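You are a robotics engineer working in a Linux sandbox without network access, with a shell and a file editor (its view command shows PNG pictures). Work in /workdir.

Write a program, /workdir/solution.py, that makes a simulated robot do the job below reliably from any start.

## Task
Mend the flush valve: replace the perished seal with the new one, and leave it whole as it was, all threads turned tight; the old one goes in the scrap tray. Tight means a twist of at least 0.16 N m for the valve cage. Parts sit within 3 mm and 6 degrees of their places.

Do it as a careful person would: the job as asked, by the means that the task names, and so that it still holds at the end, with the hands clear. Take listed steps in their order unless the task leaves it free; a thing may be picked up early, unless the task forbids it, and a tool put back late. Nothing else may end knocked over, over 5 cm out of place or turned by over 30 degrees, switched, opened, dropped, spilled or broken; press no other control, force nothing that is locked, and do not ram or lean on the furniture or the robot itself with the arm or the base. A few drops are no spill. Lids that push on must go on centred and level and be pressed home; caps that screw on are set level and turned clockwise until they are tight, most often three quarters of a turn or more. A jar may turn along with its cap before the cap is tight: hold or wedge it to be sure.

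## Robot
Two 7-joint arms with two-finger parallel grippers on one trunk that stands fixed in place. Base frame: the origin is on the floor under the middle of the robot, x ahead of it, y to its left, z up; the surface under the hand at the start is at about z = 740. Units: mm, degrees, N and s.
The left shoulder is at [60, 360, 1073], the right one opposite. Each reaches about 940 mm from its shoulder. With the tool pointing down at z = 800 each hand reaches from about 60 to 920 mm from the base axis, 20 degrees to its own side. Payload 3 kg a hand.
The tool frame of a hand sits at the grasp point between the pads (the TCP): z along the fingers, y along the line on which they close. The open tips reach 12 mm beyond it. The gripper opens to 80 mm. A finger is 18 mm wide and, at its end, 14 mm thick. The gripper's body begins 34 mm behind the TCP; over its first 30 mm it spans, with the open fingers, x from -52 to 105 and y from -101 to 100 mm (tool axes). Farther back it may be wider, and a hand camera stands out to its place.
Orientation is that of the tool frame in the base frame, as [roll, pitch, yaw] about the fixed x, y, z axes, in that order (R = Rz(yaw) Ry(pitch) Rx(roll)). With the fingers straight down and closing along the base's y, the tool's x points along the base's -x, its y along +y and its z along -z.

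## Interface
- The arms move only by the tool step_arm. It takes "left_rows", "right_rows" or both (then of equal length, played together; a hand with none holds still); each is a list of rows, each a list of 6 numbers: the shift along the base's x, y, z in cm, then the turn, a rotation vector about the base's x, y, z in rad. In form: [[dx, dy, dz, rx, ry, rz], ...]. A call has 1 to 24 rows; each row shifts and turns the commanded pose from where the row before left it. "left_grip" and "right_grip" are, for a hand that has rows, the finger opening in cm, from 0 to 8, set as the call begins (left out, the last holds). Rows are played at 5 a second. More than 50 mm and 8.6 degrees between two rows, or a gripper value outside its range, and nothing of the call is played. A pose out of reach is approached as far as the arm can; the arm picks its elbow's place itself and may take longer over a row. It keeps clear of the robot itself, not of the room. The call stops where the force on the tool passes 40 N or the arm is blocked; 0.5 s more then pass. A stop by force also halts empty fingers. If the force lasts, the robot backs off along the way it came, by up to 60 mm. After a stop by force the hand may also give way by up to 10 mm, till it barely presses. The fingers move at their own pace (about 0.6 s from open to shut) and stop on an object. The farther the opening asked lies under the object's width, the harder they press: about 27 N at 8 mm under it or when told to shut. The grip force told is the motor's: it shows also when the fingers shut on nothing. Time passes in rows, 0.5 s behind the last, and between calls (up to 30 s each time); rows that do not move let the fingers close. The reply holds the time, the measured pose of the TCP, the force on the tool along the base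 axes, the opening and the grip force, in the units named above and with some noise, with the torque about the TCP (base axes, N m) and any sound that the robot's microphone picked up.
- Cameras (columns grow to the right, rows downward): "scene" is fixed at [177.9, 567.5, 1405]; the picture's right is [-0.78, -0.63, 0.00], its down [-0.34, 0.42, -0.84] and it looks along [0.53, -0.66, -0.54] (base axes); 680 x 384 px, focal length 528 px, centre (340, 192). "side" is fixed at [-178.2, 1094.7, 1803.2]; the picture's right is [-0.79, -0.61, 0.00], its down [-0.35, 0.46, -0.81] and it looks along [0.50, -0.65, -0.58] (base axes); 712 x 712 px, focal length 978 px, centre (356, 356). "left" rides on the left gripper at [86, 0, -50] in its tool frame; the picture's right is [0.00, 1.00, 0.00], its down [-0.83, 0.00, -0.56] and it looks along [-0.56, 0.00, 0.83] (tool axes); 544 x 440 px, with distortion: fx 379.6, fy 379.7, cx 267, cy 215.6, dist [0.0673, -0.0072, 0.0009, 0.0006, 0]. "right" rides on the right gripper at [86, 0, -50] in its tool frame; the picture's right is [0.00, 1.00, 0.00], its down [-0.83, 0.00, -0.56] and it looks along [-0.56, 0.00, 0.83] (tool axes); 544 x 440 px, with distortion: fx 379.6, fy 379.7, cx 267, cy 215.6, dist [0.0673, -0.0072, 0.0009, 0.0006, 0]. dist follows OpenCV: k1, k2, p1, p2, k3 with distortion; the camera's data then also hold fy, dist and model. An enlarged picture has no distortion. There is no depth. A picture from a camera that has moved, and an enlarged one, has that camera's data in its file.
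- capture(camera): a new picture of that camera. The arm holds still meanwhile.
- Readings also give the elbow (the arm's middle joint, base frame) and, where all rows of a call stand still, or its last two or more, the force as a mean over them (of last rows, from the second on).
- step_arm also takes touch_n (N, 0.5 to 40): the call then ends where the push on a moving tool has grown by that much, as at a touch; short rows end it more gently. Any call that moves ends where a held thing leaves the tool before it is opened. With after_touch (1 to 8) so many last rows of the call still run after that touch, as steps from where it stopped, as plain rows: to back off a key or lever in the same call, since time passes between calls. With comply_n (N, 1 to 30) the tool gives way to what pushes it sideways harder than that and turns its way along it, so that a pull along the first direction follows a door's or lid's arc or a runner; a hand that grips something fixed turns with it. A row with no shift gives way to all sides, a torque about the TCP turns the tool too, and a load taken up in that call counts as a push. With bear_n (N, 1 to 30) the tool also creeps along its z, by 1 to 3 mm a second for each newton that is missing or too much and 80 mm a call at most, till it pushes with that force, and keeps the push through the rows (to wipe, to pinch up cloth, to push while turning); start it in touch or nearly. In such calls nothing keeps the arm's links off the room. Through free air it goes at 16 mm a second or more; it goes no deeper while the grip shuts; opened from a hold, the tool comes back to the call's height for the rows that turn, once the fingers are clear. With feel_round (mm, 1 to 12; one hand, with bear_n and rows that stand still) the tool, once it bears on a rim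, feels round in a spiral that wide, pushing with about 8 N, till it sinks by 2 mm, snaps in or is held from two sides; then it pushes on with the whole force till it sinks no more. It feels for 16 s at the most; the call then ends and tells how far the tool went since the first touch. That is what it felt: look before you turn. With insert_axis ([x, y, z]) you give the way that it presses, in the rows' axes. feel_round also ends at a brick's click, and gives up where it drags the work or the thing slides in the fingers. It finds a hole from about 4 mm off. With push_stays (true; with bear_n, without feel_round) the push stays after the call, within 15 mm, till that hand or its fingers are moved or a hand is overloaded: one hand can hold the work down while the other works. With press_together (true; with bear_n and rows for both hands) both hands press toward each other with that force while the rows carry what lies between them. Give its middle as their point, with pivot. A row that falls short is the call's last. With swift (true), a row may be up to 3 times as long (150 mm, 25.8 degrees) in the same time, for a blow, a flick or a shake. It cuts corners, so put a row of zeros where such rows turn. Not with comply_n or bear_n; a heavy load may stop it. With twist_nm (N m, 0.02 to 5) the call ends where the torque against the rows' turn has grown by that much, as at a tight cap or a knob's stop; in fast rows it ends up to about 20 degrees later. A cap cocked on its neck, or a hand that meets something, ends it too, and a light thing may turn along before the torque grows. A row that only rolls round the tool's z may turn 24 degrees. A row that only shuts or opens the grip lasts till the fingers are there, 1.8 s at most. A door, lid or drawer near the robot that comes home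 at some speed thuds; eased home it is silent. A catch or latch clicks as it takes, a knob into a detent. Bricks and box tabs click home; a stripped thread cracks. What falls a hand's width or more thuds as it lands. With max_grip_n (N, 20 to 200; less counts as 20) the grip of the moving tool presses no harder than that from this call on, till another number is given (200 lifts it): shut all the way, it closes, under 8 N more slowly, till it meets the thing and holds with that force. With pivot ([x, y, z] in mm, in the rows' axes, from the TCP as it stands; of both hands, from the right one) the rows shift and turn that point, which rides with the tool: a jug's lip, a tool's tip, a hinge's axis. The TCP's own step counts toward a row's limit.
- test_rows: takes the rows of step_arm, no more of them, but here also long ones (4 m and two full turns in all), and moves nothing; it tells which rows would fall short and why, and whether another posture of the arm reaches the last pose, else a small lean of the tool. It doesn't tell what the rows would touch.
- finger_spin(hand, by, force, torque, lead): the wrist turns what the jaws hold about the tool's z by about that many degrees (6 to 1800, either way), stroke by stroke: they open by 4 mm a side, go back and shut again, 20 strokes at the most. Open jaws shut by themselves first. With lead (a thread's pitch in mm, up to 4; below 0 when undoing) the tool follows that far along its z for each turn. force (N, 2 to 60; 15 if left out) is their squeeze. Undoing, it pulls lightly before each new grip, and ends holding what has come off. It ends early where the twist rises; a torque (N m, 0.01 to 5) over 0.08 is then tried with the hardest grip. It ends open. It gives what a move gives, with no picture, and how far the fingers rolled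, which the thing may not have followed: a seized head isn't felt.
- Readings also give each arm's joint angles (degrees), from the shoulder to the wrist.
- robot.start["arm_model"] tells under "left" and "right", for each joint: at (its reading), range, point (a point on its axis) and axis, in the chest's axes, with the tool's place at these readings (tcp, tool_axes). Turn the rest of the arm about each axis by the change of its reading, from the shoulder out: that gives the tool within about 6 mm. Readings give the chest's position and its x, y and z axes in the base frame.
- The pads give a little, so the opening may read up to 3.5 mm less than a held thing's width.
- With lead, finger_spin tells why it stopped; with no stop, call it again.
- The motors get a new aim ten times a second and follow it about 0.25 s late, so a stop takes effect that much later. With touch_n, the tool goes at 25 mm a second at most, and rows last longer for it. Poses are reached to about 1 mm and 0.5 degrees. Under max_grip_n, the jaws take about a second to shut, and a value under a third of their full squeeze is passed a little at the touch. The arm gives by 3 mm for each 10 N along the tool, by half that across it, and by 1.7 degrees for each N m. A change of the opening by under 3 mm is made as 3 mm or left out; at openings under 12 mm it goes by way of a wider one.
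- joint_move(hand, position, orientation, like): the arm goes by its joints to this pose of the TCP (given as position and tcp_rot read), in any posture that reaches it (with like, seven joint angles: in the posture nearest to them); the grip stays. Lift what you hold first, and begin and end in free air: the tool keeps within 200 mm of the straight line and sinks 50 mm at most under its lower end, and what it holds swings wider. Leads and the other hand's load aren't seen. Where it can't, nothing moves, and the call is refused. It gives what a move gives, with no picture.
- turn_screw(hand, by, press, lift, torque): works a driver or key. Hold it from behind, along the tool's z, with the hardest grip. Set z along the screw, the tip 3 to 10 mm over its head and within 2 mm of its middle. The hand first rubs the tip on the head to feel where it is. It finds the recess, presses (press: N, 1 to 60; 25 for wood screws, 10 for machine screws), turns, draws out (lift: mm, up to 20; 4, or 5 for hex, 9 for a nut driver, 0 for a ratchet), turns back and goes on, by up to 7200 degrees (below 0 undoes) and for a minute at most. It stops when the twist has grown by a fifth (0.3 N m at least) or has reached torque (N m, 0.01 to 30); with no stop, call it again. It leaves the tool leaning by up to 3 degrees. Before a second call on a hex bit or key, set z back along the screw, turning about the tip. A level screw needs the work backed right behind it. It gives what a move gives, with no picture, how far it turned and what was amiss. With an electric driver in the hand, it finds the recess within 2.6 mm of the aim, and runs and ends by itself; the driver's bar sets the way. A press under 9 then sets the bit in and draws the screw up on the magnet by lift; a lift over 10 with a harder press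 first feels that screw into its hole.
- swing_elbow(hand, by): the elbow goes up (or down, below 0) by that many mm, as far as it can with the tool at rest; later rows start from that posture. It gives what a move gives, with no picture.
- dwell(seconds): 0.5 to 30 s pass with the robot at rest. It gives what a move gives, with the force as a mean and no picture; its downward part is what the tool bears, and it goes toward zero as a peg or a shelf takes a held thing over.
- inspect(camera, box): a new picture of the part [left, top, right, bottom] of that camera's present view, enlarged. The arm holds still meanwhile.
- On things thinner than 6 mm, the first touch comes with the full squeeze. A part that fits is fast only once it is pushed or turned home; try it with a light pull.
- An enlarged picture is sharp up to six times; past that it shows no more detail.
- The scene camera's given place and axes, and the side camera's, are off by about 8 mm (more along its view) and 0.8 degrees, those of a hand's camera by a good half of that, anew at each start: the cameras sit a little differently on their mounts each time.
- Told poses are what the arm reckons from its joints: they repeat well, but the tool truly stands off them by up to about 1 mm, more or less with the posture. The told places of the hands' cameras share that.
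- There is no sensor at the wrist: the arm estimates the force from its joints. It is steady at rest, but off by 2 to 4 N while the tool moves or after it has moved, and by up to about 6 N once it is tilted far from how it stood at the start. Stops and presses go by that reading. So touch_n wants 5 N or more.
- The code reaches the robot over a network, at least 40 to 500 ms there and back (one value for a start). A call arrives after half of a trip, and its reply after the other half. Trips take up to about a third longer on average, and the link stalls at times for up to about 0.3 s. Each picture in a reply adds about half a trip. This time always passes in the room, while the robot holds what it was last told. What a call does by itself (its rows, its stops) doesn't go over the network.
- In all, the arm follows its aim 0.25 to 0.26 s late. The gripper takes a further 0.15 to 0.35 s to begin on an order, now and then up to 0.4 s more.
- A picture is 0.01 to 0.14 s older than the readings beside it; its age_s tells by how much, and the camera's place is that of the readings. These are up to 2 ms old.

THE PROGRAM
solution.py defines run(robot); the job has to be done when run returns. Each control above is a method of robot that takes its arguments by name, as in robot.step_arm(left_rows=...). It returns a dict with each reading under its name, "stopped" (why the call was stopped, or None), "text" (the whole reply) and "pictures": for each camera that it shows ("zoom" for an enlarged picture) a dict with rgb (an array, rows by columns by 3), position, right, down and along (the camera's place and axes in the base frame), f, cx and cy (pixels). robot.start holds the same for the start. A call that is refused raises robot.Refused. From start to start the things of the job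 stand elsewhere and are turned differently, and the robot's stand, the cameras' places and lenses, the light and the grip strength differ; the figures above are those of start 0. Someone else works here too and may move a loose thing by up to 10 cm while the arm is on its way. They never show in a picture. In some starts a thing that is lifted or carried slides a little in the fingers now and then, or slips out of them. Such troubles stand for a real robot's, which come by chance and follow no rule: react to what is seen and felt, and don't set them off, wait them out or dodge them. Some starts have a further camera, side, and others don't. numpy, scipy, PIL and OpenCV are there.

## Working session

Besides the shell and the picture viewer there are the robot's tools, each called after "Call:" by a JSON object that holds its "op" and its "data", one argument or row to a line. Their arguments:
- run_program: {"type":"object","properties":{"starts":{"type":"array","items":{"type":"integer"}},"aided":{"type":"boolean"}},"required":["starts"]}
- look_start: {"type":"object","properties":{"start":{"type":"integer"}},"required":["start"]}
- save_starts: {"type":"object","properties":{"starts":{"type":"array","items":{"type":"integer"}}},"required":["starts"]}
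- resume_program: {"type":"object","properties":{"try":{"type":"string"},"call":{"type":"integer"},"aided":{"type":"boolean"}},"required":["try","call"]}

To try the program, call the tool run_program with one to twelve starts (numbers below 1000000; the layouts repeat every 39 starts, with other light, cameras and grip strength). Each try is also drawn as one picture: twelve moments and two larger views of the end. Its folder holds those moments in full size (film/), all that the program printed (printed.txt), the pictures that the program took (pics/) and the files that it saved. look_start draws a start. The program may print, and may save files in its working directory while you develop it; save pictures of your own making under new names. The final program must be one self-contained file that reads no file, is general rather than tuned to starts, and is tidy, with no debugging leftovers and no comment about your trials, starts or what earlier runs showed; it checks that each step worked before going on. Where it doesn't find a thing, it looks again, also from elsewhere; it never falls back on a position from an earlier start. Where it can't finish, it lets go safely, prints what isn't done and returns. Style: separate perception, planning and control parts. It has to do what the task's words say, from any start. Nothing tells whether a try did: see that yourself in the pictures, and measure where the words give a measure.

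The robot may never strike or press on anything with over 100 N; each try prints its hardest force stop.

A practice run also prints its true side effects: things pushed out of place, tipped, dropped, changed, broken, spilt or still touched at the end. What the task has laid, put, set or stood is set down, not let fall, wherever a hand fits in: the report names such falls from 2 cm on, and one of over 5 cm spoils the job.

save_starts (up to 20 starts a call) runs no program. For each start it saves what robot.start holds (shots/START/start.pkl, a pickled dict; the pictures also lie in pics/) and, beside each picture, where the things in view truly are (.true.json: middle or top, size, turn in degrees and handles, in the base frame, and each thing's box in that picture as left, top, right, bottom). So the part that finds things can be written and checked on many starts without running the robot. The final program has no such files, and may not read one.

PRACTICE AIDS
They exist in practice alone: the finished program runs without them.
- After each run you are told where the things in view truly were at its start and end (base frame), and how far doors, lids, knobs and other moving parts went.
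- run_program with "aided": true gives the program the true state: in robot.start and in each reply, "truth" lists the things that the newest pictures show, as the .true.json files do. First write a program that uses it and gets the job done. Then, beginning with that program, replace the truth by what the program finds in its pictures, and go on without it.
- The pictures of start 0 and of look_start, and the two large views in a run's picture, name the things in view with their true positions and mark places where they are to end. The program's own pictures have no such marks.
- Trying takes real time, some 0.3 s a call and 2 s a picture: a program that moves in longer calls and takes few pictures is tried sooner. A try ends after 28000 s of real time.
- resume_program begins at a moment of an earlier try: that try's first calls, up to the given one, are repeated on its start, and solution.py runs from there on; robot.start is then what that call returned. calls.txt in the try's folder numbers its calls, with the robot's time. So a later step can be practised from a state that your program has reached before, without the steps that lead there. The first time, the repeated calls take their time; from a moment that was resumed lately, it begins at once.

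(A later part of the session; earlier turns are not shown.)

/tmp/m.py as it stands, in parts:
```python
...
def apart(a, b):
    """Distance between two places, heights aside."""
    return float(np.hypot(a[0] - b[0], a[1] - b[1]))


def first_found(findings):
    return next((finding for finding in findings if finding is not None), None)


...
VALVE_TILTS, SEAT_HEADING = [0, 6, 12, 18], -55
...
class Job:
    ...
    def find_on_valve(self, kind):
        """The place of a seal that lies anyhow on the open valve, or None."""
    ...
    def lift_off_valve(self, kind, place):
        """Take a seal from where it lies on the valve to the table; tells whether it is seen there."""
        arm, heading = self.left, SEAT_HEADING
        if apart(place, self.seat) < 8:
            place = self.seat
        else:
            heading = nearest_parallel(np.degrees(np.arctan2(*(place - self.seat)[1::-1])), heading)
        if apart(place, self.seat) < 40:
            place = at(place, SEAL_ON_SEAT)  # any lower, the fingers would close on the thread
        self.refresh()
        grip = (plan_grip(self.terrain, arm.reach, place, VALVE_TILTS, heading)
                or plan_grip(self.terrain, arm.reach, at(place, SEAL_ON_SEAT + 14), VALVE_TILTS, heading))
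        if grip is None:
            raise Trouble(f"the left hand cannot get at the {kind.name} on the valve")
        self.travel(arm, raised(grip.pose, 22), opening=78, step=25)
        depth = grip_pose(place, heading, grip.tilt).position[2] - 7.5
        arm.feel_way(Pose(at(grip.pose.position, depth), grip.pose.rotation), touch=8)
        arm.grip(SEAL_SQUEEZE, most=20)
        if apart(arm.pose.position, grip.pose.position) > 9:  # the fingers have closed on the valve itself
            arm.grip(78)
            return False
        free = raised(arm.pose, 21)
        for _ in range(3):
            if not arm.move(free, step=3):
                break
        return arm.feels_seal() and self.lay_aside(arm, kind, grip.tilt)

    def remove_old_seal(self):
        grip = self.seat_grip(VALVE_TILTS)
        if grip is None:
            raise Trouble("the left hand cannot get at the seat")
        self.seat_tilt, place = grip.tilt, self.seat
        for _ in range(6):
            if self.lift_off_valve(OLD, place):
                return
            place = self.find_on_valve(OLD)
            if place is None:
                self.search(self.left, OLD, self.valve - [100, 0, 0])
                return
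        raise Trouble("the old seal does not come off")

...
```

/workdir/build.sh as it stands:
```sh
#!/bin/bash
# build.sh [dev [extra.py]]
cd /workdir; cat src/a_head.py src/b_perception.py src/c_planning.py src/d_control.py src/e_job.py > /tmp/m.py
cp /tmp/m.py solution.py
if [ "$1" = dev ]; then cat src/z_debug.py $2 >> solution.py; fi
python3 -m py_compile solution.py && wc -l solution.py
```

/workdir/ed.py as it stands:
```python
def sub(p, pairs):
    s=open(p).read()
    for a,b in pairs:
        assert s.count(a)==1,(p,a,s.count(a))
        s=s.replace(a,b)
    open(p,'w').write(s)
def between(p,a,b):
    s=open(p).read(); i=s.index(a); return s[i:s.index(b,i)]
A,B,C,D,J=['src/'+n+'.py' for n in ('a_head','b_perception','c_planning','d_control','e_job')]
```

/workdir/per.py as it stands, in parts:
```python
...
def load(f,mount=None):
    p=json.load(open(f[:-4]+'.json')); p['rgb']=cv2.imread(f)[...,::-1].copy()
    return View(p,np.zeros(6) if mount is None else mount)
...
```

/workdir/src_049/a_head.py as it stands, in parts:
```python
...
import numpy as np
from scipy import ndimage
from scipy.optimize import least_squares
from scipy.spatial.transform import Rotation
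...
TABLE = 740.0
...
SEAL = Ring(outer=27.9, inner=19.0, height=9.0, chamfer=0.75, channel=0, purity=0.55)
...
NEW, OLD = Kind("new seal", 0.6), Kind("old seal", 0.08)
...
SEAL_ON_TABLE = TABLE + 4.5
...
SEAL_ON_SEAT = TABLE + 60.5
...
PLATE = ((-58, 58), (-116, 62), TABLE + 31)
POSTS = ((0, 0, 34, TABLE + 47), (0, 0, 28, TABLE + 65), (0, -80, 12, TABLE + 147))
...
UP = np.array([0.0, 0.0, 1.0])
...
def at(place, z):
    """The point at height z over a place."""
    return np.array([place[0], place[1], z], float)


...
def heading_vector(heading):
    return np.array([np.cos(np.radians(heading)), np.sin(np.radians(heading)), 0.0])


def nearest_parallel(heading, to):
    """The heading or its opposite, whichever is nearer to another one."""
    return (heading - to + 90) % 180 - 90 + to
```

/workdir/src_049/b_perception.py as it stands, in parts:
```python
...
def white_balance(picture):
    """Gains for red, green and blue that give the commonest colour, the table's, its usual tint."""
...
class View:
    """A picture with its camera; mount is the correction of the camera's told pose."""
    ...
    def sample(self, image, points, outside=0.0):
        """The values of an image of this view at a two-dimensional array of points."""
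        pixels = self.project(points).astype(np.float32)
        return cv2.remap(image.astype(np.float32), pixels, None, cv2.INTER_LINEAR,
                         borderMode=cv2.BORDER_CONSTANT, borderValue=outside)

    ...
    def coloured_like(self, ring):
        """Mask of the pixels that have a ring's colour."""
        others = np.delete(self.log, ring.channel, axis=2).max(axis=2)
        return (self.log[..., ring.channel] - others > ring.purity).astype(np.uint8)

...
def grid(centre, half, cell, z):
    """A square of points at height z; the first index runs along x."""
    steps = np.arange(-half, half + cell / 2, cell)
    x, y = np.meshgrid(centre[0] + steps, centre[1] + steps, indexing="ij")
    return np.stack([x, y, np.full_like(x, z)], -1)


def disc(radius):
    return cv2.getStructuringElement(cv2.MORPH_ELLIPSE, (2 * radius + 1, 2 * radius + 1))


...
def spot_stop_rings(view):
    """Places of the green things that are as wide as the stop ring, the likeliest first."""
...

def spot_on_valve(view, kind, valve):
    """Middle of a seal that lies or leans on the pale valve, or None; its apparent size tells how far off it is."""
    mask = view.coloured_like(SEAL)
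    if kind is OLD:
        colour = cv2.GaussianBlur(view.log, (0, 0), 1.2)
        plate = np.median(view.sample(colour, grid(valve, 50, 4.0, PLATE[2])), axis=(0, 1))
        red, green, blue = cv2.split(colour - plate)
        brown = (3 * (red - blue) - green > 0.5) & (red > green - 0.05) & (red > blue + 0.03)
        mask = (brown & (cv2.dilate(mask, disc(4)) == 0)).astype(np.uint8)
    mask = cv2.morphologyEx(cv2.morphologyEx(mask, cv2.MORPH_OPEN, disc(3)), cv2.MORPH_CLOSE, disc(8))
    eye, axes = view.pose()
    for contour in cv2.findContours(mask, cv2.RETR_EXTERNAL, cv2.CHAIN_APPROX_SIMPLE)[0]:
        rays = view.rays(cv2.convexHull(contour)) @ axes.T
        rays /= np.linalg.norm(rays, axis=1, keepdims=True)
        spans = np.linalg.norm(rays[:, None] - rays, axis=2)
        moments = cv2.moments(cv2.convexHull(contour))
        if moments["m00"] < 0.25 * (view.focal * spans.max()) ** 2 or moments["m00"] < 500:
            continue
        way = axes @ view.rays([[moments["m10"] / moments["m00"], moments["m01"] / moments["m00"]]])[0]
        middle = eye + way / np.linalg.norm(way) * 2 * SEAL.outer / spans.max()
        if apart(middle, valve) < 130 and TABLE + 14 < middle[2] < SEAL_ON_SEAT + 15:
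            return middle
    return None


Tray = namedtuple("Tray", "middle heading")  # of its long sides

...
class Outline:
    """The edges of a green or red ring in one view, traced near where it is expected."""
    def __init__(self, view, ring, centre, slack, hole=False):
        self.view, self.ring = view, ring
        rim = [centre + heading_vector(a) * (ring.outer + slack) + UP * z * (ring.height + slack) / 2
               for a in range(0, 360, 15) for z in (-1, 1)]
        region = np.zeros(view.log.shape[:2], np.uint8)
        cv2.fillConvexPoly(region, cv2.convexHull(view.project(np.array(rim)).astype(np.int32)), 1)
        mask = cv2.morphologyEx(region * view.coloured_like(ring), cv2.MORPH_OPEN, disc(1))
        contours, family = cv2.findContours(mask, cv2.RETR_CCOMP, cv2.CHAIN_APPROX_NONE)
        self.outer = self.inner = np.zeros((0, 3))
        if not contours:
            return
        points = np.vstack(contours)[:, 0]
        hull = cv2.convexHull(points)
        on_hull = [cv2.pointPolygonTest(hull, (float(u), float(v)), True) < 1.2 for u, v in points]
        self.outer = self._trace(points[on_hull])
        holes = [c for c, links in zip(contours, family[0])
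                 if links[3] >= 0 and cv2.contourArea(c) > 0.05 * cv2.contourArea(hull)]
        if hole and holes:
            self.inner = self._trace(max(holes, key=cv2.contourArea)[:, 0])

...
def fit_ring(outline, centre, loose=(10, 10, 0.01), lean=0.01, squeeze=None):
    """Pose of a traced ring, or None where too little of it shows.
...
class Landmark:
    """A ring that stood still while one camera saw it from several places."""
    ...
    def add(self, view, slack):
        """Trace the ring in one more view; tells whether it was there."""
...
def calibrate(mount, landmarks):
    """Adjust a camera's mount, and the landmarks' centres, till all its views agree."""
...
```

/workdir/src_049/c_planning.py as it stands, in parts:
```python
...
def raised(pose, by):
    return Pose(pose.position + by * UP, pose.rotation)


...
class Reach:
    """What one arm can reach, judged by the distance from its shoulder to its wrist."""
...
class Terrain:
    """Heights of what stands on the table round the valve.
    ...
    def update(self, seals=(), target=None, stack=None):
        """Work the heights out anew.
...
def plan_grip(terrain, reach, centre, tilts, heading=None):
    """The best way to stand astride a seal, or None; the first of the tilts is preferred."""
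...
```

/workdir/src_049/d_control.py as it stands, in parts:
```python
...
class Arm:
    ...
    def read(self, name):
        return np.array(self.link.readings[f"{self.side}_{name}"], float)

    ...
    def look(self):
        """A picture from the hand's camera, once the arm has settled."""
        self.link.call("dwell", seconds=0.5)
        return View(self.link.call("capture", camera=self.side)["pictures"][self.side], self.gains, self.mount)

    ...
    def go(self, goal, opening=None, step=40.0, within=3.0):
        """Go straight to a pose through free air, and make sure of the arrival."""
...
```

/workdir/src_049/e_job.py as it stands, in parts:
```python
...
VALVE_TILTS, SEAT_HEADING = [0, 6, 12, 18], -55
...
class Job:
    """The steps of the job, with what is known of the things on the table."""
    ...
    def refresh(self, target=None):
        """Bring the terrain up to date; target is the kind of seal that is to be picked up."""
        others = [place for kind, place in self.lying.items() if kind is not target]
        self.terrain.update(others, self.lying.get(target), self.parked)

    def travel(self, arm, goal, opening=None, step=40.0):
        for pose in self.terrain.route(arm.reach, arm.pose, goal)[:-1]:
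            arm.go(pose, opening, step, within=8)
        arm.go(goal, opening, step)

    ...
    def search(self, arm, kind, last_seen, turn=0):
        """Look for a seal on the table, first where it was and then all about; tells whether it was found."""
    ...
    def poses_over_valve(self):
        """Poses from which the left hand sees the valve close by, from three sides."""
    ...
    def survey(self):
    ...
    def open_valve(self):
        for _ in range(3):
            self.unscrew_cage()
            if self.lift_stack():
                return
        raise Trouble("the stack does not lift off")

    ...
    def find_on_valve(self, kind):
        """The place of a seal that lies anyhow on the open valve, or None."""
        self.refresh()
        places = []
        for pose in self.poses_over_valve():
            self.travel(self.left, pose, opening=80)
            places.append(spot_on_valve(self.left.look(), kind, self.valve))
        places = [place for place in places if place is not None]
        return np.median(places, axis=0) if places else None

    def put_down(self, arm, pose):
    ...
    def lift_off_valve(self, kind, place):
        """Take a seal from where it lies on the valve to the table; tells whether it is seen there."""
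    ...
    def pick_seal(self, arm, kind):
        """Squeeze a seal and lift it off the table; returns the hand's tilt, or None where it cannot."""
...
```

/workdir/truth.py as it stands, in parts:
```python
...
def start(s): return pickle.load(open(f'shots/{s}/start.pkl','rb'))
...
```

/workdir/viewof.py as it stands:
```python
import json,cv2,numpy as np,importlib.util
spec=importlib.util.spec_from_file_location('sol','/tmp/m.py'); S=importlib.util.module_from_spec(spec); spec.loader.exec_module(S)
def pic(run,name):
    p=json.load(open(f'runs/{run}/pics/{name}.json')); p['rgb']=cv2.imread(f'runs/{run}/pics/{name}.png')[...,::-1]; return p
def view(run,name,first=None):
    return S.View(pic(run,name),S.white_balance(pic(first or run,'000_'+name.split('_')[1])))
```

```bash
cd /workdir && cat > /tmp/e4.py <<'EOF'
import sys; sys.path.insert(0, '/workdir')
from ed import *
s = open(B).read()
a, b = s.index("def spot_on_valve("), s.index('Tray = namedtuple(')
s = s[:a] + '''def mask_on_valve(view, kind, valve):
    """Mask of the pixels that have a seal's colour, as against the valve's pale plate."""
    red_seal = view.coloured_like(SEAL)
    if kind is NEW:
        return red_seal
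    colour = cv2.GaussianBlur(view.log, (0, 0), 1.2)
    plate = np.median(view.sample(colour, grid(valve, 50, 4.0, PLATE[2])), axis=(0, 1))
    red, green, blue = cv2.split(colour - plate)
    brown = (3 * (red - blue) - green > 0.5) & (red > green - 0.05) & (red > blue + 0.03)
    return (brown & (cv2.dilate(red_seal, disc(4)) == 0)).astype(np.uint8)


def spot_on_valve(views, kind, valve):
    """Middle of a seal that lies or leans on the open valve, or None.

    It is the largest lump of space, outside the valve's body, that has the seal's colour in all views.
    """
    cell = 2.0
    layers = np.array([grid(valve, 140, cell, z) for z in np.arange(PLATE[2] - 10, SEAL_ON_SEAT + 26, cell)])
    x, y, z = np.moveaxis(layers - at(valve, 0), -1, 0)
    lumps = np.hypot(x, y) > SEAL.inner  # the shaded bore is brownish too
    lumps &= (z > PLATE[2]) | (np.abs(x) > PLATE[0][1]) | (y < PLATE[1][0]) | (y > PLATE[1][1])
    for post_x, post_y, radius, top in POSTS[::2]:
        lumps &= (np.hypot(x - post_x, y - post_y) > radius + 1) | (z > top)
    for view in views:
        mask = cv2.dilate(mask_on_valve(view, kind, valve), disc(1))
        lumps &= np.array([view.sample(mask, layer) > 0.5 for layer in layers])
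    labels, _ = ndimage.label(ndimage.binary_opening(lumps))
    sizes = np.bincount(labels.ravel(), minlength=2)[1:]
    points = layers[labels == 1 + np.argmax(sizes)]
    print('   volume', np.sort(sizes)[::-1][:3] * 8, points.mean(axis=0) if len(points) else '')
    return None if sizes.max() * cell ** 3 < 3000 else (points.min(axis=0) + points.max(axis=0)) / 2


''' + s[b:]
open(B, 'w').write(s)
sub(B, [('''        contours, family = cv2.findContours(mask, cv2.RETR_CCOMP, cv2.CHAIN_APPROX_NONE)
''', '''        _, labels, stats, _ = cv2.connectedComponentsWithStats(mask)
        areas = stats[:, cv2.CC_STAT_AREA]
        mask[(areas < 0.02 * mask.sum())[labels]] = 0  # specks of that colour on other things
        contours, family = cv2.findContours(mask, cv2.RETR_CCOMP, cv2.CHAIN_APPROX_NONE)
''')])
sub(J, [('''        places = []
        for pose in self.poses_over_valve():
            self.travel(self.left, pose, opening=80)
            places.append(spot_on_valve(self.left.look(), kind, self.valve))
        places = [place for place in places if place is not None]
        return np.median(places, axis=0) if places else None
''', '''        views = []
        for pose in self.poses_over_valve():
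            self.travel(self.left, pose, opening=80)
            views.append(self.left.look())
        return spot_on_valve(views, kind, self.valve)
''')])
EOF
python3 /tmp/e4.py && ./build.sh >/dev/null && cat >> viewof.py <<'EOF'
import glob,os
def lefts(run): return sorted(os.path.basename(f)[:-4] for f in glob.glob(f'runs/{run}/pics/*_left.png'))
def calibrated(run):
    g=S.white_balance(pic(run,'000_left')); mount=np.zeros(6); mk=lambda n:S.View(pic(run,n),g,mount)
    N=lefts(run)[1:6]; mark=S.Landmark(S.STOP_RING,S.spot_stop_rings(mk(N[0]))[0])
    for n in N[:2]: mark.add(mk(n),22)
    S.calibrate(mount,[mark])
    for n in N[2:]: mark.add(mk(n),12)
    S.calibrate(mount,[mark])
    return mk,S.at(mark.centre,740)
def triples(run):
    N=lefts(run); pos={n:np.array(json.load(open(f'runs/{run}/pics/{n}.json'))['position']) for n in N}; ref=[pos[n] for n in N[3:6]]
    return [N[i:i+3] for i in range(6,len(N)-2) if all(np.linalg.norm(pos[N[i+k]]-ref[k])<6 for k in range(3))]
EOF
cat > d1.py <<'EOF'
from viewof import *
import time
np.set_printoptions(precision=1,suppress=True)
for R in ('049_start608','033_start212','033_start214'):
    mk,valve=calibrated(R); print(R,valve)
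    for T in triples(R):
        V=[mk(n) for n in T]
        for k in (S.OLD,S.NEW):
            t=time.time(); print(T[0][:3],k.name,end=''); p=S.spot_on_valve(V,k,valve)
            if p is not None: print('        =>',p,round(time.time()-t,1))
    if R.endswith('608'):
        seat=S.at(valve,S.SEAL_ON_SEAT)
        for n in ('183_left','236_left','287_left','338_left'):
            f=S.fit_ring(S.Outline(mk(n),S.SEAL,seat,14),seat); print(n,f.centre,round(f.error,2))
EOF
python3 d1.py; for r in 212 214; do grep -B12 -- '-> find_on_valve' runs/033_start$r/log.txt | grep -o 'newseal[^ ]*' | tail -7 | tr '\n' ' '; echo; done
```

```text
049_start608 [610.  -20.3 740. ]
133 old seal   volume [48584   248] [637.8 -52.9 791.7]
        => [640.  -51.3 799. ] 0.3
133 new seal   volume [8840 2096] [728.3 -84.9 779.4]
        => [725.  -82.3 786. ] 0.2
187 old seal   volume [0] 
187 new seal   volume [31176] [608.2 -19.6 803.5]
        => [608.  -20.3 806. ] 0.2
239 old seal   volume [0] 
239 new seal   volume [31528] [608.8 -20.  803.6]
        => [609.  -20.3 806. ] 0.2
290 old seal   volume [0] 
290 new seal   volume [30976] [608.4 -19.2 803.1]
        => [608.  -19.3 806. ] 0.2
183_left [609.1 -20.6 800.5] 2.76
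236_left [609.7 -20.6 800.5] 2.52
287_left [608.8 -19.9 800.5] 2.4
338_left [610.1 -20.9 800.5] 0.33
033_start212 [760.1  29.5 740. ]
161 old seal   volume [0] 
161 new seal   volume [28080] [764.4  30.9 802.5]
        => [762.1  30.5 807. ] 0.2
258 old seal   volume [0] 
258 new seal   volume [25376] [774.7   7.  795.8]
        => [768.1  14.5 797. ] 0.3
349 old seal   volume [0] 
349 new seal   volume [21880] [740.7  14.1 796.2]
        => [744.1  18.5 797. ] 0.2
439 old seal   volume [96 56] [857.1  37.5 764. ]
439 new seal   volume [29616    56] [794.2  29.3 793.1]
        => [795.1  28.5 799. ] 0.2
460 old seal   volume [160] [855.1  38.5 763.5]
460 new seal   volume [26080] [793.6  34.6 792.2]
        => [794.1  34.5 798. ] 0.2
559 old seal   volume [56] [854.1  37.5 765. ]
559 new seal   volume [14328] [737.6  72.9 784.3]
        => [731.1  79.5 794. ] 0.2
649 old seal   volume [0] 
649 new seal   volume [23336] [769.8  73.9 788.9]
        => [770.1  76.5 793. ] 0.2
033_start214 [609.9  80.  740. ]
158 old seal   volume [0] 
158 new seal   volume [22408] [608.   59.4 798.1]
        => [606.9  65.  799. ] 0.2
254 old seal   volume [0] 
254 new seal   volume [19320] [594.5 100.4 798.1]
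        => [600.9  94.  796. ] 0.2
345 old seal   volume [0] 
345 new seal   volume [21088   448] [626.9  91.9 799.2]
        => [620.9  89.  800. ] 0.2
434 old seal   volume [0] 
434 new seal   volume [25744] [575.3  82.4 792.1]
        => [576.9  82.  799. ] 0.3
525 old seal   volume [0] 
525 new seal   volume [23072] [675.1  73.4 776. ]
        => [678.9  72.  784. ] 0.2
617 old seal   volume [0] 
617 new seal   volume [31896] [575.9  55.3 791.3]
        => [573.9  54.  798. ] 0.2
638 old seal   volume [0] 
638 new seal   volume [30792] [572.5  47.  788. ]
        => [570.9  46.  794. ] 0.2
```

```bash
cd /workdir && cp src/b_perception.py /tmp/b_voxel.py && cp /tmp/b_voxel.py exp/b_voxel.txt && cp src_049/*.py src/ && cat > exp/drops.py <<'EOF'


DROPS = [(12, -12, 55), (-32, 0, 40), (30, -30, 30), (0, 36, 35), (-25, -35, 35), (36, 8, 35), (-48, 25, 50), (-6, 4, 70), (-40, -65, 40)]


def dev_run(robot):
    import json
    job = Job(robot); job.survey(); job.open_valve(); arm = job.left; records = []; out = []
    def true():
        t = arm.link.readings.get('truth'); t = t.get('things') if isinstance(t, dict) else t
        x = next((x for x in t if x['name'] == 'perished seal'), None)
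        return x and (np.array(x['centre'], float), x.get('tilt'))
    def observe():
        job.refresh(); found = None; shots = []
        for pose in job.poses_over_valve():
            job.travel(arm, pose, opening=80); view = arm.look(); found = true() or found
            shots.append(view.told_position.tolist())
        if found is None:
            job.search(arm, OLD, job.valve - [100, 0, 0]); found = true()
        records.append(dict(shots=shots, mount=arm.mount.tolist(), valve=job.valve.tolist(), true=found and found[0].tolist(), tilt=found and found[1]))
        json.dump(records, open('drops.json', 'w'))
        return found
    state = {}
    def drop(arm_, kind, tilt):
        dx, dy, dz = state['drop']; job.refresh()
        grip = plan_grip(job.terrain, arm.reach, job.seat + [dx, dy, dz], [tilt], SEAT_HEADING) or plan_grip(job.terrain, arm.reach, job.seat + [dx, dy, 75], [tilt], SEAT_HEADING)
        job.travel(arm, grip.pose, step=25); arm.grip(64); arm.go(raised(arm.pose, 30)); return True
    job.lay_aside = drop
    k = int(robot.start['left_position'][0] * 7) % len(DROPS)
    found = observe()
    for n in range(7):
        state['drop'] = DROPS[(k + n) % len(DROPS)]
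        if found is None: out.append('lost'); break
        place = found[0]
        try:
            if place[2] < 750:
                job.lying[OLD] = at(place, SEAL_ON_TABLE); tilt = job.pick_seal(arm, OLD)
                if tilt is None: out.append('nopick'); break
                drop(arm, OLD, tilt)
            elif not job.lift_off_valve(OLD, place): out.append('miss')
        except Trouble as e: out.append(str(e)[:40]); break
        found = observe()
        out.append(found and (tuple(int(v) for v in np.round(found[0] - job.valve)), found[1]))
    print(str(out).replace(' ', ''))
EOF
./build.sh dev exp/drops.py
```

```text
1688 solution.py
```

Call:
{"op": "run_program", "data": {
  "starts": [608,407,473,598,618,441,526,515],
  "aided": true
}}

```text
start 608: the program ran to its end; ended at 458 s after 232 calls; force stops 0; side effects: fv tube is still touched; picture: runs/050_start608/film.png
truly, at the start (base frame, mm): new seal middle [743.0, -89.0, 744.0], turned 0.0 degrees; lift tube middle [610.0, -20.0, 856.0], turned -90.0 degrees; stop ring middle [610.0, -20.0, 874.0], turned -90.0 degrees; flush button middle [610.0, -20.0, 916.0], turned -90.0 degrees; valve cage middle [610.0, -20.0, 819.0], turned -90.0 degrees; perished seal middle [610.0, -20.0, 800.0], turned -90.0 degrees; scrap tray top [585.0, -290.0, 744.0], turned -90.0 degrees; scrap tray middle [585.0, -290.0, 752.0], turned -90.0 degrees
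truly, at the end (base frame, mm): new seal middle [590.0, 96.0, 744.0], turned -164.0 degrees; lift tube middle [501.0, -189.0, 837.0], turned -107.0 degrees; stop ring middle [501.0, -189.0, 842.0], turned 81.0 degrees; flush button middle [501.0, -189.0, 897.0], turned -107.0 degrees; valve cage middle [501.0, -189.0, 787.0], turned 81.0 degrees; perished seal middle [808.0, 123.0, 768.0], turned -144.0 degrees; scrap tray top [585.0, -290.0, 744.0], turned -90.0 degrees; scrap tray middle [585.0, -290.0, 752.0], turned -90.0 degrees; leaflet middle [921.0, 65.0, 873.0], turned -93.0 degrees
truly, parts that move: tool box lid turns from 0 (shut) to 105 (open) degrees: -0 at the start, -0 to -0 on the way, -0 at the end
[((122,-62,13),0),((51,105,4),180),((-22,-18,53),133),((196,142,28),90),'miss',((198,143,28),90),'miss',((198,143,28),90),'miss',((198,143,28),90)]

start 407: the program ran to its end; ended at 200 s after 104 calls; force stops 0; side effects: fv seal old is still touched; fv tube is still touched; picture: runs/050_start407/film.png
truly, at the start (base frame, mm): new seal middle [632.0, 304.0, 744.0], turned -66.0 degrees; lift tube middle [760.0, 30.0, 856.0], turned -90.0 degrees; stop ring middle [760.0, 30.0, 874.0], turned -90.0 degrees; flush button middle [760.0, 30.0, 916.0], turned -90.0 degrees; valve cage middle [760.0, 30.0, 819.0], turned -90.0 degrees; perished seal middle [760.0, 30.0, 800.0], turned -90.0 degrees; scrap tray top [735.0, -240.0, 744.0], turned -90.0 degrees; scrap tray middle [735.0, -240.0, 752.0], turned -90.0 degrees
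truly, at the end (base frame, mm): new seal middle [632.0, 304.0, 744.0], turned -66.0 degrees; lift tube middle [609.0, -239.0, 836.0], turned -105.0 degrees; stop ring middle [609.0, -239.0, 842.0], turned 76.0 degrees; flush button middle [610.0, -238.0, 896.0], turned -105.0 degrees; valve cage middle [609.0, -239.0, 787.0], turned 78.0 degrees; perished seal middle [760.0, 30.0, 818.0], turned -90.0 degrees; scrap tray top [735.0, -240.0, 744.0], turned -90.0 degrees; scrap tray middle [735.0, -240.0, 752.0], turned -90.0 degrees; leaflet middle [947.0, 182.0, 873.0], turned -90.0 degrees
ne 1684, in dev_run
    elif not job.lift_off_valve(OLD, place): out.append('miss')
             ~~~~~~~~~~~~~~~~~~^^^^^^^^^^^^
  File "solution.py", line 1612, in g
    r = f(*a, **k)
  File "solution.py", line 1336, in lift_off_valve
    return arm.feels_seal() and self.lay_aside(arm, kind, grip.tilt)
                                ~~~~~~~~~~~~~~^^^^^^^^^^^^^^^^^^^^^^
  File "solution.py", line 1671, in drop
    job.travel(arm, grip.pose, step=25); arm.grip(64); arm.go(raised(arm.pose, 30)); return True
                    ^^^^^^^^^
AttributeError: 'NoneType' object has no attribute 'pose'

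start 473: the program ran to its end; ended at 202 s after 101 calls; force stops 0; side effects: fv seal old is still touched; fv tube is still touched; picture: runs/050_start473/film.png
truly, at the start (base frame, mm): new seal middle [769.0, 204.0, 744.0], turned -35.0 degrees; lift tube middle [760.0, -20.0, 856.0], turned -90.0 degrees; stop ring middle [760.0, -20.0, 874.0], turned -90.0 degrees; flush button middle [760.0, -20.0, 916.0], turned -90.0 degrees; valve cage middle [760.0, -20.0, 819.0], turned -90.0 degrees; perished seal middle [760.0, -20.0, 800.0], turned -90.0 degrees; scrap tray top [735.0, -290.0, 744.0], turned -90.0 degrees; scrap tray middle [735.0, -290.0, 752.0], turned -90.0 degrees
truly, at the end (base frame, mm): new seal middle [769.0, 204.0, 744.0], turned -35.0 degrees; lift tube middle [609.0, -290.0, 836.0], turned -105.0 degrees; stop ring middle [609.0, -290.0, 842.0], turned 77.0 degrees; flush button middle [609.0, -290.0, 896.0], turned -105.0 degrees; valve cage middle [609.0, -290.0, 787.0], turned 78.0 degrees; perished seal middle [760.0, -19.0, 818.0], turned -92.0 degrees; scrap tray top [735.0, -290.0, 744.0], turned -90.0 degrees; scrap tray middle [735.0, -290.0, 752.0], turned -90.0 degrees; leaflet middle [1027.0, 105.0, 873.0], turned -103.0 degrees
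ne 1684, in dev_run
    elif not job.lift_off_valve(OLD, place): out.append('miss')
             ~~~~~~~~~~~~~~~~~~^^^^^^^^^^^^
  File "solution.py", line 1612, in g
    r = f(*a, **k)
  File "solution.py", line 1336, in lift_off_valve
    return arm.feels_seal() and self.lay_aside(arm, kind, grip.tilt)
                                ~~~~~~~~~~~~~~^^^^^^^^^^^^^^^^^^^^^^
  File "solution.py", line 1671, in drop
    job.travel(arm, grip.pose, step=25); arm.grip(64); arm.go(raised(arm.pose, 30)); return True
                    ^^^^^^^^^
AttributeError: 'NoneType' object has no attribute 'pose'

start 598: the program ran to its end; ended at 299 s after 148 calls; force stops 0; side effects: fv tube is still touched; fv seal old was dropped, not set down; picture: runs/050_start598/film.png
truly, at the start (base frame, mm): new seal middle [608.0, 23.0, 744.0], turned -54.0 degrees; lift tube middle [760.0, 80.0, 856.0], turned -90.0 degrees; stop ring middle [760.0, 80.0, 874.0], turned -90.0 degrees; flush button middle [760.0, 80.0, 916.0], turned -90.0 degrees; valve cage middle [760.0, 80.0, 819.0], turned -90.0 degrees; perished seal middle [760.0, 80.0, 800.0], turned -90.0 degrees; scrap tray top [735.0, -190.0, 744.0], turned -90.0 degrees; scrap tray middle [735.0, -190.0, 752.0], turned -90.0 degrees
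truly, at the end (base frame, mm): new seal middle [608.0, 23.0, 744.0], turned -54.0 degrees; lift tube middle [609.0, -260.0, 838.0], turned -105.0 degrees; stop ring middle [609.0, -260.0, 842.0], turned 81.0 degrees; flush button middle [609.0, -259.0, 898.0], turned -105.0 degrees; valve cage middle [609.0, -260.0, 787.0], turned 81.0 degrees; perished seal middle [938.0, -36.0, 744.0], turned -37.0 degrees; scrap tray top [735.0, -190.0, 744.0], turned -90.0 degrees; scrap tray middle [735.0, -190.0, 752.0], turned -90.0 degrees
[((-56,-160,4),0),((177,-116,4),0),'nopick']

start 618: the program ran to its end; ended at 358 s after 180 calls; force stops 0; side effects: fv tube is still touched; fv seal old was dropped, not set down; picture: runs/050_start618/film.png
truly, at the start (base frame, mm): new seal middle [566.0, 180.0, 744.0], turned -110.0 degrees; lift tube middle [660.0, -70.0, 856.0], turned -90.0 degrees; stop ring middle [660.0, -70.0, 874.0], turned -90.0 degrees; flush button middle [660.0, -70.0, 916.0], turned -90.0 degrees; valve cage middle [660.0, -70.0, 819.0], turned -90.0 degrees; perished seal middle [660.0, -70.0, 800.0], turned -90.0 degrees; scrap tray top [635.0, -340.0, 744.0], turned -90.0 degrees; scrap tray middle [635.0, -340.0, 752.0], turned -90.0 degrees
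truly, at the end (base frame, mm): new seal middle [566.0, 180.0, 744.0], turned -110.0 degrees; lift tube middle [515.0, -300.0, 837.0], turned -105.0 degrees; stop ring middle [515.0, -300.0, 842.0], turned 84.0 degrees; flush button middle [515.0, -301.0, 897.0], turned -105.0 degrees; valve cage middle [515.0, -300.0, 787.0], turned 85.0 degrees; perished seal middle [772.0, -154.0, 744.0], turned -62.0 degrees; scrap tray top [635.0, -340.0, 744.0], turned -90.0 degrees; scrap tray middle [635.0, -340.0, 752.0], turned -90.0 degrees; leaflet middle [921.0, -48.0, 873.0], turned -101.0 degrees
[((-89,32,4),180),((-108,-59,4),0),((112,-84,4),0),'nopick']

start 441: the program ran to its end; ended at 270 s after 118 calls; force stops 0; side effects: fv seal old is still touched; fv tube is still touched; picture: runs/050_start441/film.png
truly, at the start (base frame, mm): new seal middle [818.0, 306.0, 744.0], turned 74.0 degrees; lift tube middle [810.0, 130.0, 856.0], turned -90.0 degrees; stop ring middle [810.0, 130.0, 874.0], turned -90.0 degrees; flush button middle [810.0, 130.0, 916.0], turned -90.0 degrees; valve cage middle [810.0, 130.0, 819.0], turned -90.0 degrees; perished seal middle [810.0, 130.0, 800.0], turned -90.0 degrees; scrap tray top [785.0, -140.0, 744.0], turned -90.0 degrees
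truly, at the end (base frame, mm): new seal middle [818.0, 306.0, 744.0], turned 74.0 degrees; lift tube middle [660.0, -140.0, 836.0], turned -105.0 degrees; stop ring middle [660.0, -140.0, 842.0], turned 76.0 degrees; flush button middle [660.0, -140.0, 896.0], turned -105.0 degrees; valve cage middle [660.0, -140.0, 787.0], turned 75.0 degrees; perished seal middle [811.0, 128.0, 820.0], turned -101.0 degrees; scrap tray top [785.0, -140.0, 744.0], turned -90.0 degrees; scrap tray middle [785.0, -140.0, 752.0], turned -90.0 degrees; leaflet middle [1021.0, 110.0, 873.0], turned -89.0 degrees
ne 1684, in dev_run
    elif not job.lift_off_valve(OLD, place): out.append('miss')
             ~~~~~~~~~~~~~~~~~~^^^^^^^^^^^^
  File "solution.py", line 1612, in g
    r = f(*a, **k)
  File "solution.py", line 1336, in lift_off_valve
    return arm.feels_seal() and self.lay_aside(arm, kind, grip.tilt)
                                ~~~~~~~~~~~~~~^^^^^^^^^^^^^^^^^^^^^^
  File "solution.py", line 1671, in drop
    job.travel(arm, grip.pose, step=25); arm.grip(64); arm.go(raised(arm.pose, 30)); return True
                    ^^^^^^^^^
AttributeError: 'NoneType' object has no attribute 'pose'

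start 526: the program ran to its end; ended at 317 s after 162 calls; force stops 0; side effects: fv tube is still touched; picture: runs/050_start526/film.png
truly, at the start (base frame, mm): new seal middle [600.0, 292.0, 744.0], turned -99.0 degrees; lift tube middle [610.0, 80.0, 856.0], turned -90.0 degrees; stop ring middle [610.0, 80.0, 874.0], turned -90.0 degrees; flush button middle [610.0, 80.0, 916.0], turned -90.0 degrees; valve cage middle [610.0, 80.0, 819.0], turned -90.0 degrees; perished seal middle [610.0, 80.0, 800.0], turned -90.0 degrees; scrap tray top [585.0, -190.0, 744.0], turned -90.0 degrees; scrap tray middle [585.0, -190.0, 752.0], turned -90.0 degrees; tool box lid middle [954.0, -370.0, 907.0], turned to -0.0 degrees (shut 0.0, open 105.0)
truly, at the end (base frame, mm): 
truly, parts that move: tool box lid turns from 0 (shut) to 105 (open) degrees: -0 at the start, -0 to -0 on the way, -0 at the end
[((-79,-15,21),142),((49,-36,34),180),None,'lost']

start 515: the program ran to its end; ended at 483 s after 228 calls; force stops 0; side effects: fv tube is still touched; picture: runs/050_start515/film.png
truly, at the start (base frame, mm): new seal middle [684.0, 243.0, 744.0], turned -80.0 degrees; lift tube middle [710.0, 30.0, 856.0], turned -90.0 degrees; stop ring middle [710.0, 30.0, 874.0], turned -90.0 degrees; flush button middle [710.0, 30.0, 916.0], turned -90.0 degrees; valve cage middle [710.0, 30.0, 819.0], turned -90.0 degrees; perished seal middle [710.0, 30.0, 800.0], turned -90.0 degrees; scrap tray top [685.0, -240.0, 744.0], turned -90.0 degrees; scrap tray middle [685.0, -240.0, 752.0], turned -90.0 degrees
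truly, at the end (base frame, mm): new seal middle [684.0, 243.0, 744.0], turned -80.0 degrees; lift tube middle [560.0, -242.0, 836.0], turned -105.0 degrees; stop ring middle [560.0, -242.0, 842.0], turned 84.0 degrees; flush button middle [560.0, -242.0, 896.0], turned -105.0 degrees; valve cage middle [560.0, -241.0, 787.0], turned 83.0 degrees; perished seal middle [369.0, -54.0, 767.0], turned 179.0 degrees; scrap tray top [685.0, -240.0, 744.0], turned -90.0 degrees; scrap tray middle [685.0, -240.0, 752.0], turned -90.0 degrees; leaflet middle [978.0, 88.0, 873.0], turned -71.0 degrees
[((-110,55,4),0),((-337,-82,28),90),'miss',((-341,-82,27),90),'miss',((-341,-82,27),90),'miss',((-341,-82,27),90),'miss',((-341,-82,27),90),'miss',((-341,-82,27),90)]
```

```bash
cd /workdir && ./build.sh && cmp solution.py final_049.py.bak && echo restored
```

```text
1589 solution.py
restored
```

```bash
cd /workdir && cat > /tmp/e5.py <<'EOF'
import sys; sys.path.insert(0, '/workdir')
from ed import *
s = open(B).read()
a, b = s.index("def spot_on_valve("), s.index('Tray = namedtuple(')
s = s[:a] + '''def mask_on_valve(view, kind, valve):
    """Mask of the pixels that have a seal's colour, as against the valve's pale plate."""
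    red_seal = view.coloured_like(SEAL)
    if kind is NEW:
        return red_seal
    colour = cv2.GaussianBlur(view.log, (0, 0), 1.2)
    plate = np.median(view.sample(colour, grid(valve, 50, 4.0, PLATE[2])), axis=(0, 1))
    red, green, blue = cv2.split(colour - plate)
    brown = (3 * (red - blue) - green > 0.5) & (red > green - 0.05) & (red > blue + 0.03)
    return brown & (cv2.dilate(red_seal, disc(4)) == 0)


def ring_pattern(normal, cell):
    """Weights in space that are positive in a seal's wall, and negative in its hole and round it."""
    offsets = np.array([grid((0, 0), 40, cell, z) for z in np.arange(-40, 41, cell)])
    level = np.abs(offsets @ normal) < SEAL.height / 2
    radius = np.linalg.norm(np.cross(offsets, normal), axis=-1)
    wall = level & (radius > SEAL.inner) & (radius < SEAL.outer)
    beside = level & ((radius < 14) | (radius > 32) & (radius < 38))
    return wall / wall.sum() - beside / beside.sum()


def spot_on_valve(views, kind, valve):
    """Middle and normal of a seal that lies or leans on the open valve, or None; it must fit all the views."""
    cell = 2.5
    layers = np.array([grid(valve, 165, cell, z) for z in np.arange(TABLE - 10, SEAL_ON_SEAT + 35, cell)])
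    masks = [mask_on_valve(view, kind, valve) for view in views]
    coloured = np.mean([[view.sample(mask, layer) for layer in layers] for view, mask in zip(views, masks)], axis=0)
    best, most = None, 0.0
    for slant, heading in [(0, 0), *product((20, 40, 60), range(0, 360, 30))]:
        normal = np.cos(np.radians(slant)) * UP + np.sin(np.radians(slant)) * heading_vector(heading)
        match = signal.fftconvolve(coloured, ring_pattern(normal, cell), mode="same")
        if match.max() > most:
            best, most = (layers[np.unravel_index(np.argmax(match), match.shape)], normal), match.max()
    return best, most


''' + s[b:]
open(B, 'w').write(s)
sub(A, [("from scipy import ndimage\n", "from scipy import ndimage, signal\n")])
EOF
python3 /tmp/e5.py && cat src/a_head.py src/b_perception.py src/c_planning.py src/d_control.py src/e_job.py > /tmp/m.py && cat > d1.py <<'EOF'
from viewof import *
import time,sys
from multiprocessing import Pool
np.set_printoptions(precision=0,suppress=True)
def one(R):
    out=[]
    mk,valve=calibrated(R); f=f'runs/{R}/drops.json'; rec=json.load(open(f)) if os.path.exists(f) else None
    for i,T in enumerate(triples(R)):
        V=[mk(n) for n in T]
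        for k in ((S.OLD,) if rec or R.endswith('608') and i==0 else (S.NEW,)):
            t=time.time(); b,m=S.spot_on_valve(V,k,valve); t=time.time()-t
            tr=rec and i<len(rec) and rec[i]['true'] and (np.array(rec[i]['true'])-valve,rec[i]['tilt'])
            if tr and np.hypot(*tr[0][:2])>230 and i>2: continue
            out.append(f"{R[-3:]} {T[0][:3]} {k.name[:3]} {m:.2f} {b[0]-valve if b else ''} s{np.degrees(np.arccos(b[1][2])) if b else 0:.0f} | {tr[0] if tr else ''} {tr[1] if tr else ''}")
    return '\n'.join(out)+f' ({t:.1f}s)'
with Pool(8) as p: print('\n'.join(p.map(one,['049_start608','033_start214']+[os.path.basename(d) for d in glob.glob('runs/050_*')])))
EOF
OMP_NUM_THREADS=1 OPENBLAS_NUM_THREADS=1 python3 d1.py
```

```text
608 133 old 0.65 [ 30. -35.  45.] s20 |  
608 187 new 0.96 [-2.  2. 68.] s20 |  
608 239 new 0.97 [ 0.  0. 65.] s0 |  
608 290 new 0.96 [-2.  2. 68.] s20 |   (17.0s)
214 158 new 0.92 [ -2. -12.  60.] s20 |  
214 254 new 0.97 [-10.  12.  60.] s20 |  
214 345 new 0.90 [12.  8. 60.] s20 |  
214 434 new 0.90 [-32.   2.  52.] s40 |  
214 525 new 0.56 [78. -8. 22.] s40 |  
214 617 new 0.85 [-35. -25.  48.] s20 |  
214 638 new 0.90 [-38. -35.  42.] s20 |   (9.1s)
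618 118 old 0.88 [ 2.  0. 60.] s0 | [ 0.  0. 60.] 0
618 138 old 0.44 [-88.  32.   8.] s0 | [-89.  32.   4.] 180
618 163 old 0.55 [-108.  -58.    5.] s0 | [-108.  -59.    4.] 0
618 203 old 0.88 [112. -82.   8.] s0 | [112. -84.   4.] 0 (16.0s)
515 118 old 0.83 [ 2.  0. 60.] s0 | [-0.  2. 60.] 0
515 139 old 0.29 [-112.   53.   -2.] s0 | [-110.   55.    4.] 0
515 164 old 0.21 [12.  5. 60.] s40 | [-337.  -82.   28.] 90 (4.9s)
441 116 old 0.87 [ 2.  0. 60.] s0 | [ 0.  0. 60.] 0
441 135 old 0.93 [ 2. -2. 62.] s0 | [ 1. -3. 64.] 9 (17.3s)
608 120 old 0.77 [ 2.  0. 60.] s0 | [ 0.  0. 60.] 0
608 143 old 0.88 [118. -58.  18.] s0 | [122. -62.  13.] 0
608 166 old 0.29 [10.  8. 52.] s40 | [ 51. 105.   4.] 180
608 201 old 0.66 [-20. -18.  52.] s40 | [-22. -18.  53.] 133 (4.5s)
598 119 old 0.95 [ 0.  0. 62.] s0 | [-1.  0. 60.] 0
598 142 old 0.48 [ -52. -142.   22.] s0 | [ -56. -160.    4.] 0
598 167 old 0.41 [ 165. -108.   18.] s0 | [ 177. -116.    4.] 0 (17.2s)
526 117 old 0.89 [ 0.  0. 60.] s0 | [-0.  0. 60.] 0
526 138 old 0.52 [-78. -15.  22.] s40 | [-79. -15.  21.] 142
526 162 old 0.90 [ 50. -38.  35.] s0 | [ 49. -36.  34.] 180
526 186 old 0.29 [  0. 140.  20.] s0 |   (16.4s)
473 115 old 0.82 [ 2.  0. 60.] s0 | [-0.  1. 60.] 0 (20.7s)
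407 118 old 0.85 [ 2.  0. 60.] s0 | [ 0. -0. 60.] 0 (17.9s)
```

```bash
cd /workdir && cat > /tmp/e6.py <<'EOF'
import sys; sys.path.insert(0, '/workdir')
from ed import *
s = open(B).read()
a, b = s.index("def ring_pattern("), s.index('Tray = namedtuple(')
s = s[:a] + '''def ring_pattern(slant, heading, cell):
    """Weights in space that are positive in a slanting seal's wall, and negative in its hole and round it."""
    normal = np.cos(np.radians(slant)) * UP + np.sin(np.radians(slant)) * heading_vector(heading)
    offsets = np.array([grid((0, 0), 13 * cell, cell, z) for z in cell * np.arange(-13, 14)])
    level = np.abs(offsets @ normal) < SEAL.height / 2
    radius = np.linalg.norm(np.cross(offsets, normal), axis=-1)
    wall = level & (radius > SEAL.inner) & (radius < SEAL.outer)
    beside = level & ((radius < 14) | (radius > 32) & (radius < 38))
    return (wall / wall.sum() - beside / beside.sum()).astype(np.float32)


def spot_on_valve(views, kind, valve):
    """Middle of a seal that lies or leans on the open valve, or None; its shape must fit all the views."""
    cell = 3.0
    layers = np.array([grid(valve, 165, cell, z) for z in np.arange(TABLE - 10, SEAL_ON_SEAT + 35, cell)])
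    masks = [mask_on_valve(view, kind, valve) for view in views]
    coloured = np.mean([[view.sample(mask, layer) for layer in layers] for view, mask in zip(views, masks)], axis=0)
    match = np.zeros_like(coloured)
    for slant, heading in [(0, 0), *product((20, 40, 60), range(0, 360, 30))]:
        match = np.maximum(match, signal.fftconvolve(coloured, ring_pattern(slant, heading, cell), mode="same"))
    middle = layers[np.unravel_index(np.argmax(match), match.shape)]
    off_plate = max(max(low - x, x - high) for x, (low, high) in zip(middle - valve, PLATE[:2]))
    return middle if match.max() > 0.4 and off_plate < SEAL.outer and middle[2] > TABLE + 14 else None


''' + s[b:]
open(B, 'w').write(s)
sub(J, [('''        places = []
        for pose in self.poses_over_valve():
            self.travel(self.left, pose, opening=80)
            places.append(spot_on_valve(self.left.look(), kind, self.valve))
        places = [place for place in places if place is not None]
        return np.median(places, axis=0) if places else None
''', '''        views = []
        for pose in self.poses_over_valve():
            self.travel(self.left, pose, opening=80)
            views.append(self.left.look())
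        return spot_on_valve(views, kind, self.valve)
''')])
EOF
python3 /tmp/e6.py && ./build.sh dev && sed -i 's/b,m=S.spot_on_valve(V,k,valve)/b=S.spot_on_valve(V,k,valve)/; s/{m:.2f} {b\[0\]-valve if b else ..} s{[^}]*} |/{None if b is None else b-valve} |/' d1.py && sed -i "s/'\\\\n'.join(out)/'; '.join(o[4:] for o in out)/" d1.py && OMP_NUM_THREADS=1 OPENBLAS_NUM_THREADS=1 python3 d1.py | sed -E 's/\. +/ /g; s/\.\]/]/g; s/\[ +/[/g'
cat > cover.py <<'EOF'
from viewof import *
from multiprocessing import Pool
reach=S.Reach(np.array([60,360,1073.]))
def one(v):
    valve=np.array([*v,740.]); T=S.Terrain(valve); T.bare[:]=True; T.update([],None,(valve+[-150,-230,0],-15)); seat=S.at(valve,S.SEAL_ON_SEAT); out=[]
    P=[(r*np.cos(np.radians(a)),r*np.sin(np.radians(a)),z) for r,z in ((34,52),(46,45)) for a in range(0,360,45)]+[(45,-60,35),(-45,-60,35),(40,-95,35),(-40,-95,35),(48,45,35),(-48,45,35)]
    for x,y,z in P:
        place=valve+[x,y,z]; h=S.nearest_parallel(np.degrees(np.arctan2(y,x)),-55)
        if np.hypot(x,y)<40: place=S.at(place,S.SEAL_ON_SEAT)
        g=S.plan_grip(T,reach,place,TILTS,h); g2=g or S.plan_grip(T,reach,S.at(place,S.SEAL_ON_SEAT+14),TILTS,h)
        out.append('-' if g2 is None else ('g' if g else 'h'))
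    return f"{v} r34:{''.join(out[:8])} r46:{''.join(out[8:16])} flat:{''.join(out[16:])}"
import sys
for TILTS in (S.VALVE_TILTS, S.VALVE_TILTS+[-10,-18,-28,28]):
    print(TILTS)
    with Pool(5) as p: print('\n'.join(p.map(one,[(610,-20),(660,80),(760,-70),(760,30),(810,130)])))
EOF
OMP_NUM_THREADS=1 OPENBLAS_NUM_THREADS=1 python3 cover.py
```

```text
1655 solution.py
133 old [30 -33 47] |  ; 187 new [0 0 65] |  ; 239 new [0 0 65] |  ; 290 new [0 0 65] |   (6.3s)
158 new [-3 -12 62] |  ; 254 new [-9 12 59] |  ; 345 new [12 9 62] |  ; 434 new [-33 3 53] |  ; 525 new [78 -9 20] |  ; 617 new [-36 -27 44] |  ; 638 new [-39 -33 44] |   (2.9s)
118 old [3 0 59] | [0 0 60] 0; 138 old None | [-89 32 4] 180; 163 old None | [-108 -59 4] 0; 203 old None | [112 -84 4] 0 (7.0s)
118 old [3 0 59] | [-0 2 60] 0; 139 old None | [-110 55 4] 0; 164 old None | [-337 -82 28] 90 (1.8s)
116 old [0 0 62] | [0 0 60] 0; 135 old [3 -3 62] | [1 -3 64] 9 (5.2s)
120 old [3 0 59] | [0 0 60] 0; 143 old None | [122 -62 13] 0; 166 old None | [51 105 4] 180; 201 old [-21 -18 53] | [-22 -18 53] 133 (2.6s)
119 old [0 0 62] | [-1 0 60] 0; 142 old [-51 -141 23] | [-56 -160 4] 0; 167 old None | [177 -116 4] 0 (5.4s)
117 old [0 0 62] | [-0 0 60] 0; 138 old [-78 -15 20] | [-79 -15 21] 142; 162 old [48 -36 38] | [49 -36 34] 180; 186 old None |   (7.4s)
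115 old [3 0 59] | [-0 1 60] 0 (6.2s)
118 old [3 0 59] | [0 -0 60] 0 (6.3s)
[0, 6, 12, 18]
(610, -20) r34:gggggghg r46:gggggg-g flat:hh--gg
(660, 80) r34:gggggghg r46:gggggg-g flat:hh--gg
(760, -70) r34:-hggghh- r46:-hgggh-- flat:-h--hg
(760, 30) r34:hggggghg r46:hggggg-g flat:-h--hg
(810, 130) r34:gggggghg r46:hggggg-- flat:-h--hg
[0, 6, 12, 18, -10, -18, -28, 28]
(610, -20) r34:gggggggg r46:gggggghg flat:hhhhgg
(660, 80) r34:gggggggg r46:gggggghg flat:hhhhgg
(760, -70) r34:hhggghgg r46:hhggghh- flat:-h--hg
(760, 30) r34:gggggggg r46:hggggghg flat:-h-hgg
(810, 130) r34:gggggggg r46:hggggghg flat:-h--gg
```

```bash
cd /workdir && cat > /tmp/e7.py <<'EOF'
import sys; sys.path.insert(0, '/workdir')
from ed import *
sub(J, [('''        grip = (plan_grip(self.terrain, arm.reach, place, VALVE_TILTS, heading)
                or plan_grip(self.terrain, arm.reach, at(place, SEAL_ON_SEAT + 14), VALVE_TILTS, heading))
''', '''        grip = first_found(plan_grip(self.terrain, arm.reach, at(place, z), tilts, heading)
                           for z, tilts in product((place[2], SEAL_ON_SEAT + 14), (VALVE_TILTS, TILTS)))
'''),
('''            place = self.find_on_valve(OLD)
            if place is None:
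                self.search''', '''            tried, place = place, self.find_on_valve(OLD)
            if place is None or place[2] < PLATE[2] and apart(place, tried) < 8:  # it has fallen to the table
                self.search''')])
EOF
python3 /tmp/e7.py && ./build.sh dev && awk 'length>120' /tmp/m.py
```

```text
1655 solution.py
```

Call:
{"op": "run_program", "data": {
  "starts": [608],
  "aided": true
}}

```text
start 608: the program ran to its end; ended at 464 s after 215 calls; force stops 0; side effects: none; picture: runs/051_start608/film.png
truly, at the start (base frame, mm): new seal middle [743.0, -89.0, 744.0], turned 0.0 degrees; lift tube middle [610.0, -20.0, 856.0], turned -90.0 degrees; stop ring middle [610.0, -20.0, 874.0], turned -90.0 degrees; flush button middle [610.0, -20.0, 916.0], turned -90.0 degrees; valve cage middle [610.0, -20.0, 819.0], turned -90.0 degrees; perished seal middle [610.0, -20.0, 800.0], turned -90.0 degrees; scrap tray top [585.0, -290.0, 744.0], turned -90.0 degrees; scrap tray middle [585.0, -290.0, 752.0], turned -90.0 degrees
truly, at the end (base frame, mm): new seal middle [610.0, -20.0, 800.0], turned 21.0 degrees; lift tube middle [610.0, -20.0, 856.0], turned -90.0 degrees; stop ring middle [610.0, -20.0, 874.0], turned -87.0 degrees; flush button middle [610.0, -20.0, 916.0], turned -90.0 degrees; valve cage middle [610.0, -20.0, 819.0], turned -86.0 degrees; perished seal middle [586.0, -288.0, 748.0], turned -165.0 degrees; scrap tray top [585.0, -290.0, 744.0], turned -90.0 degrees; scrap tray middle [585.0, -290.0, 752.0], turned -90.0 degrees
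truly, parts that move: tool box lid turns from 0 (shut) to 105 (open) degrees: -0 at the start, -0 to -0 on the way, -0 at the end
The valve is mended.
```

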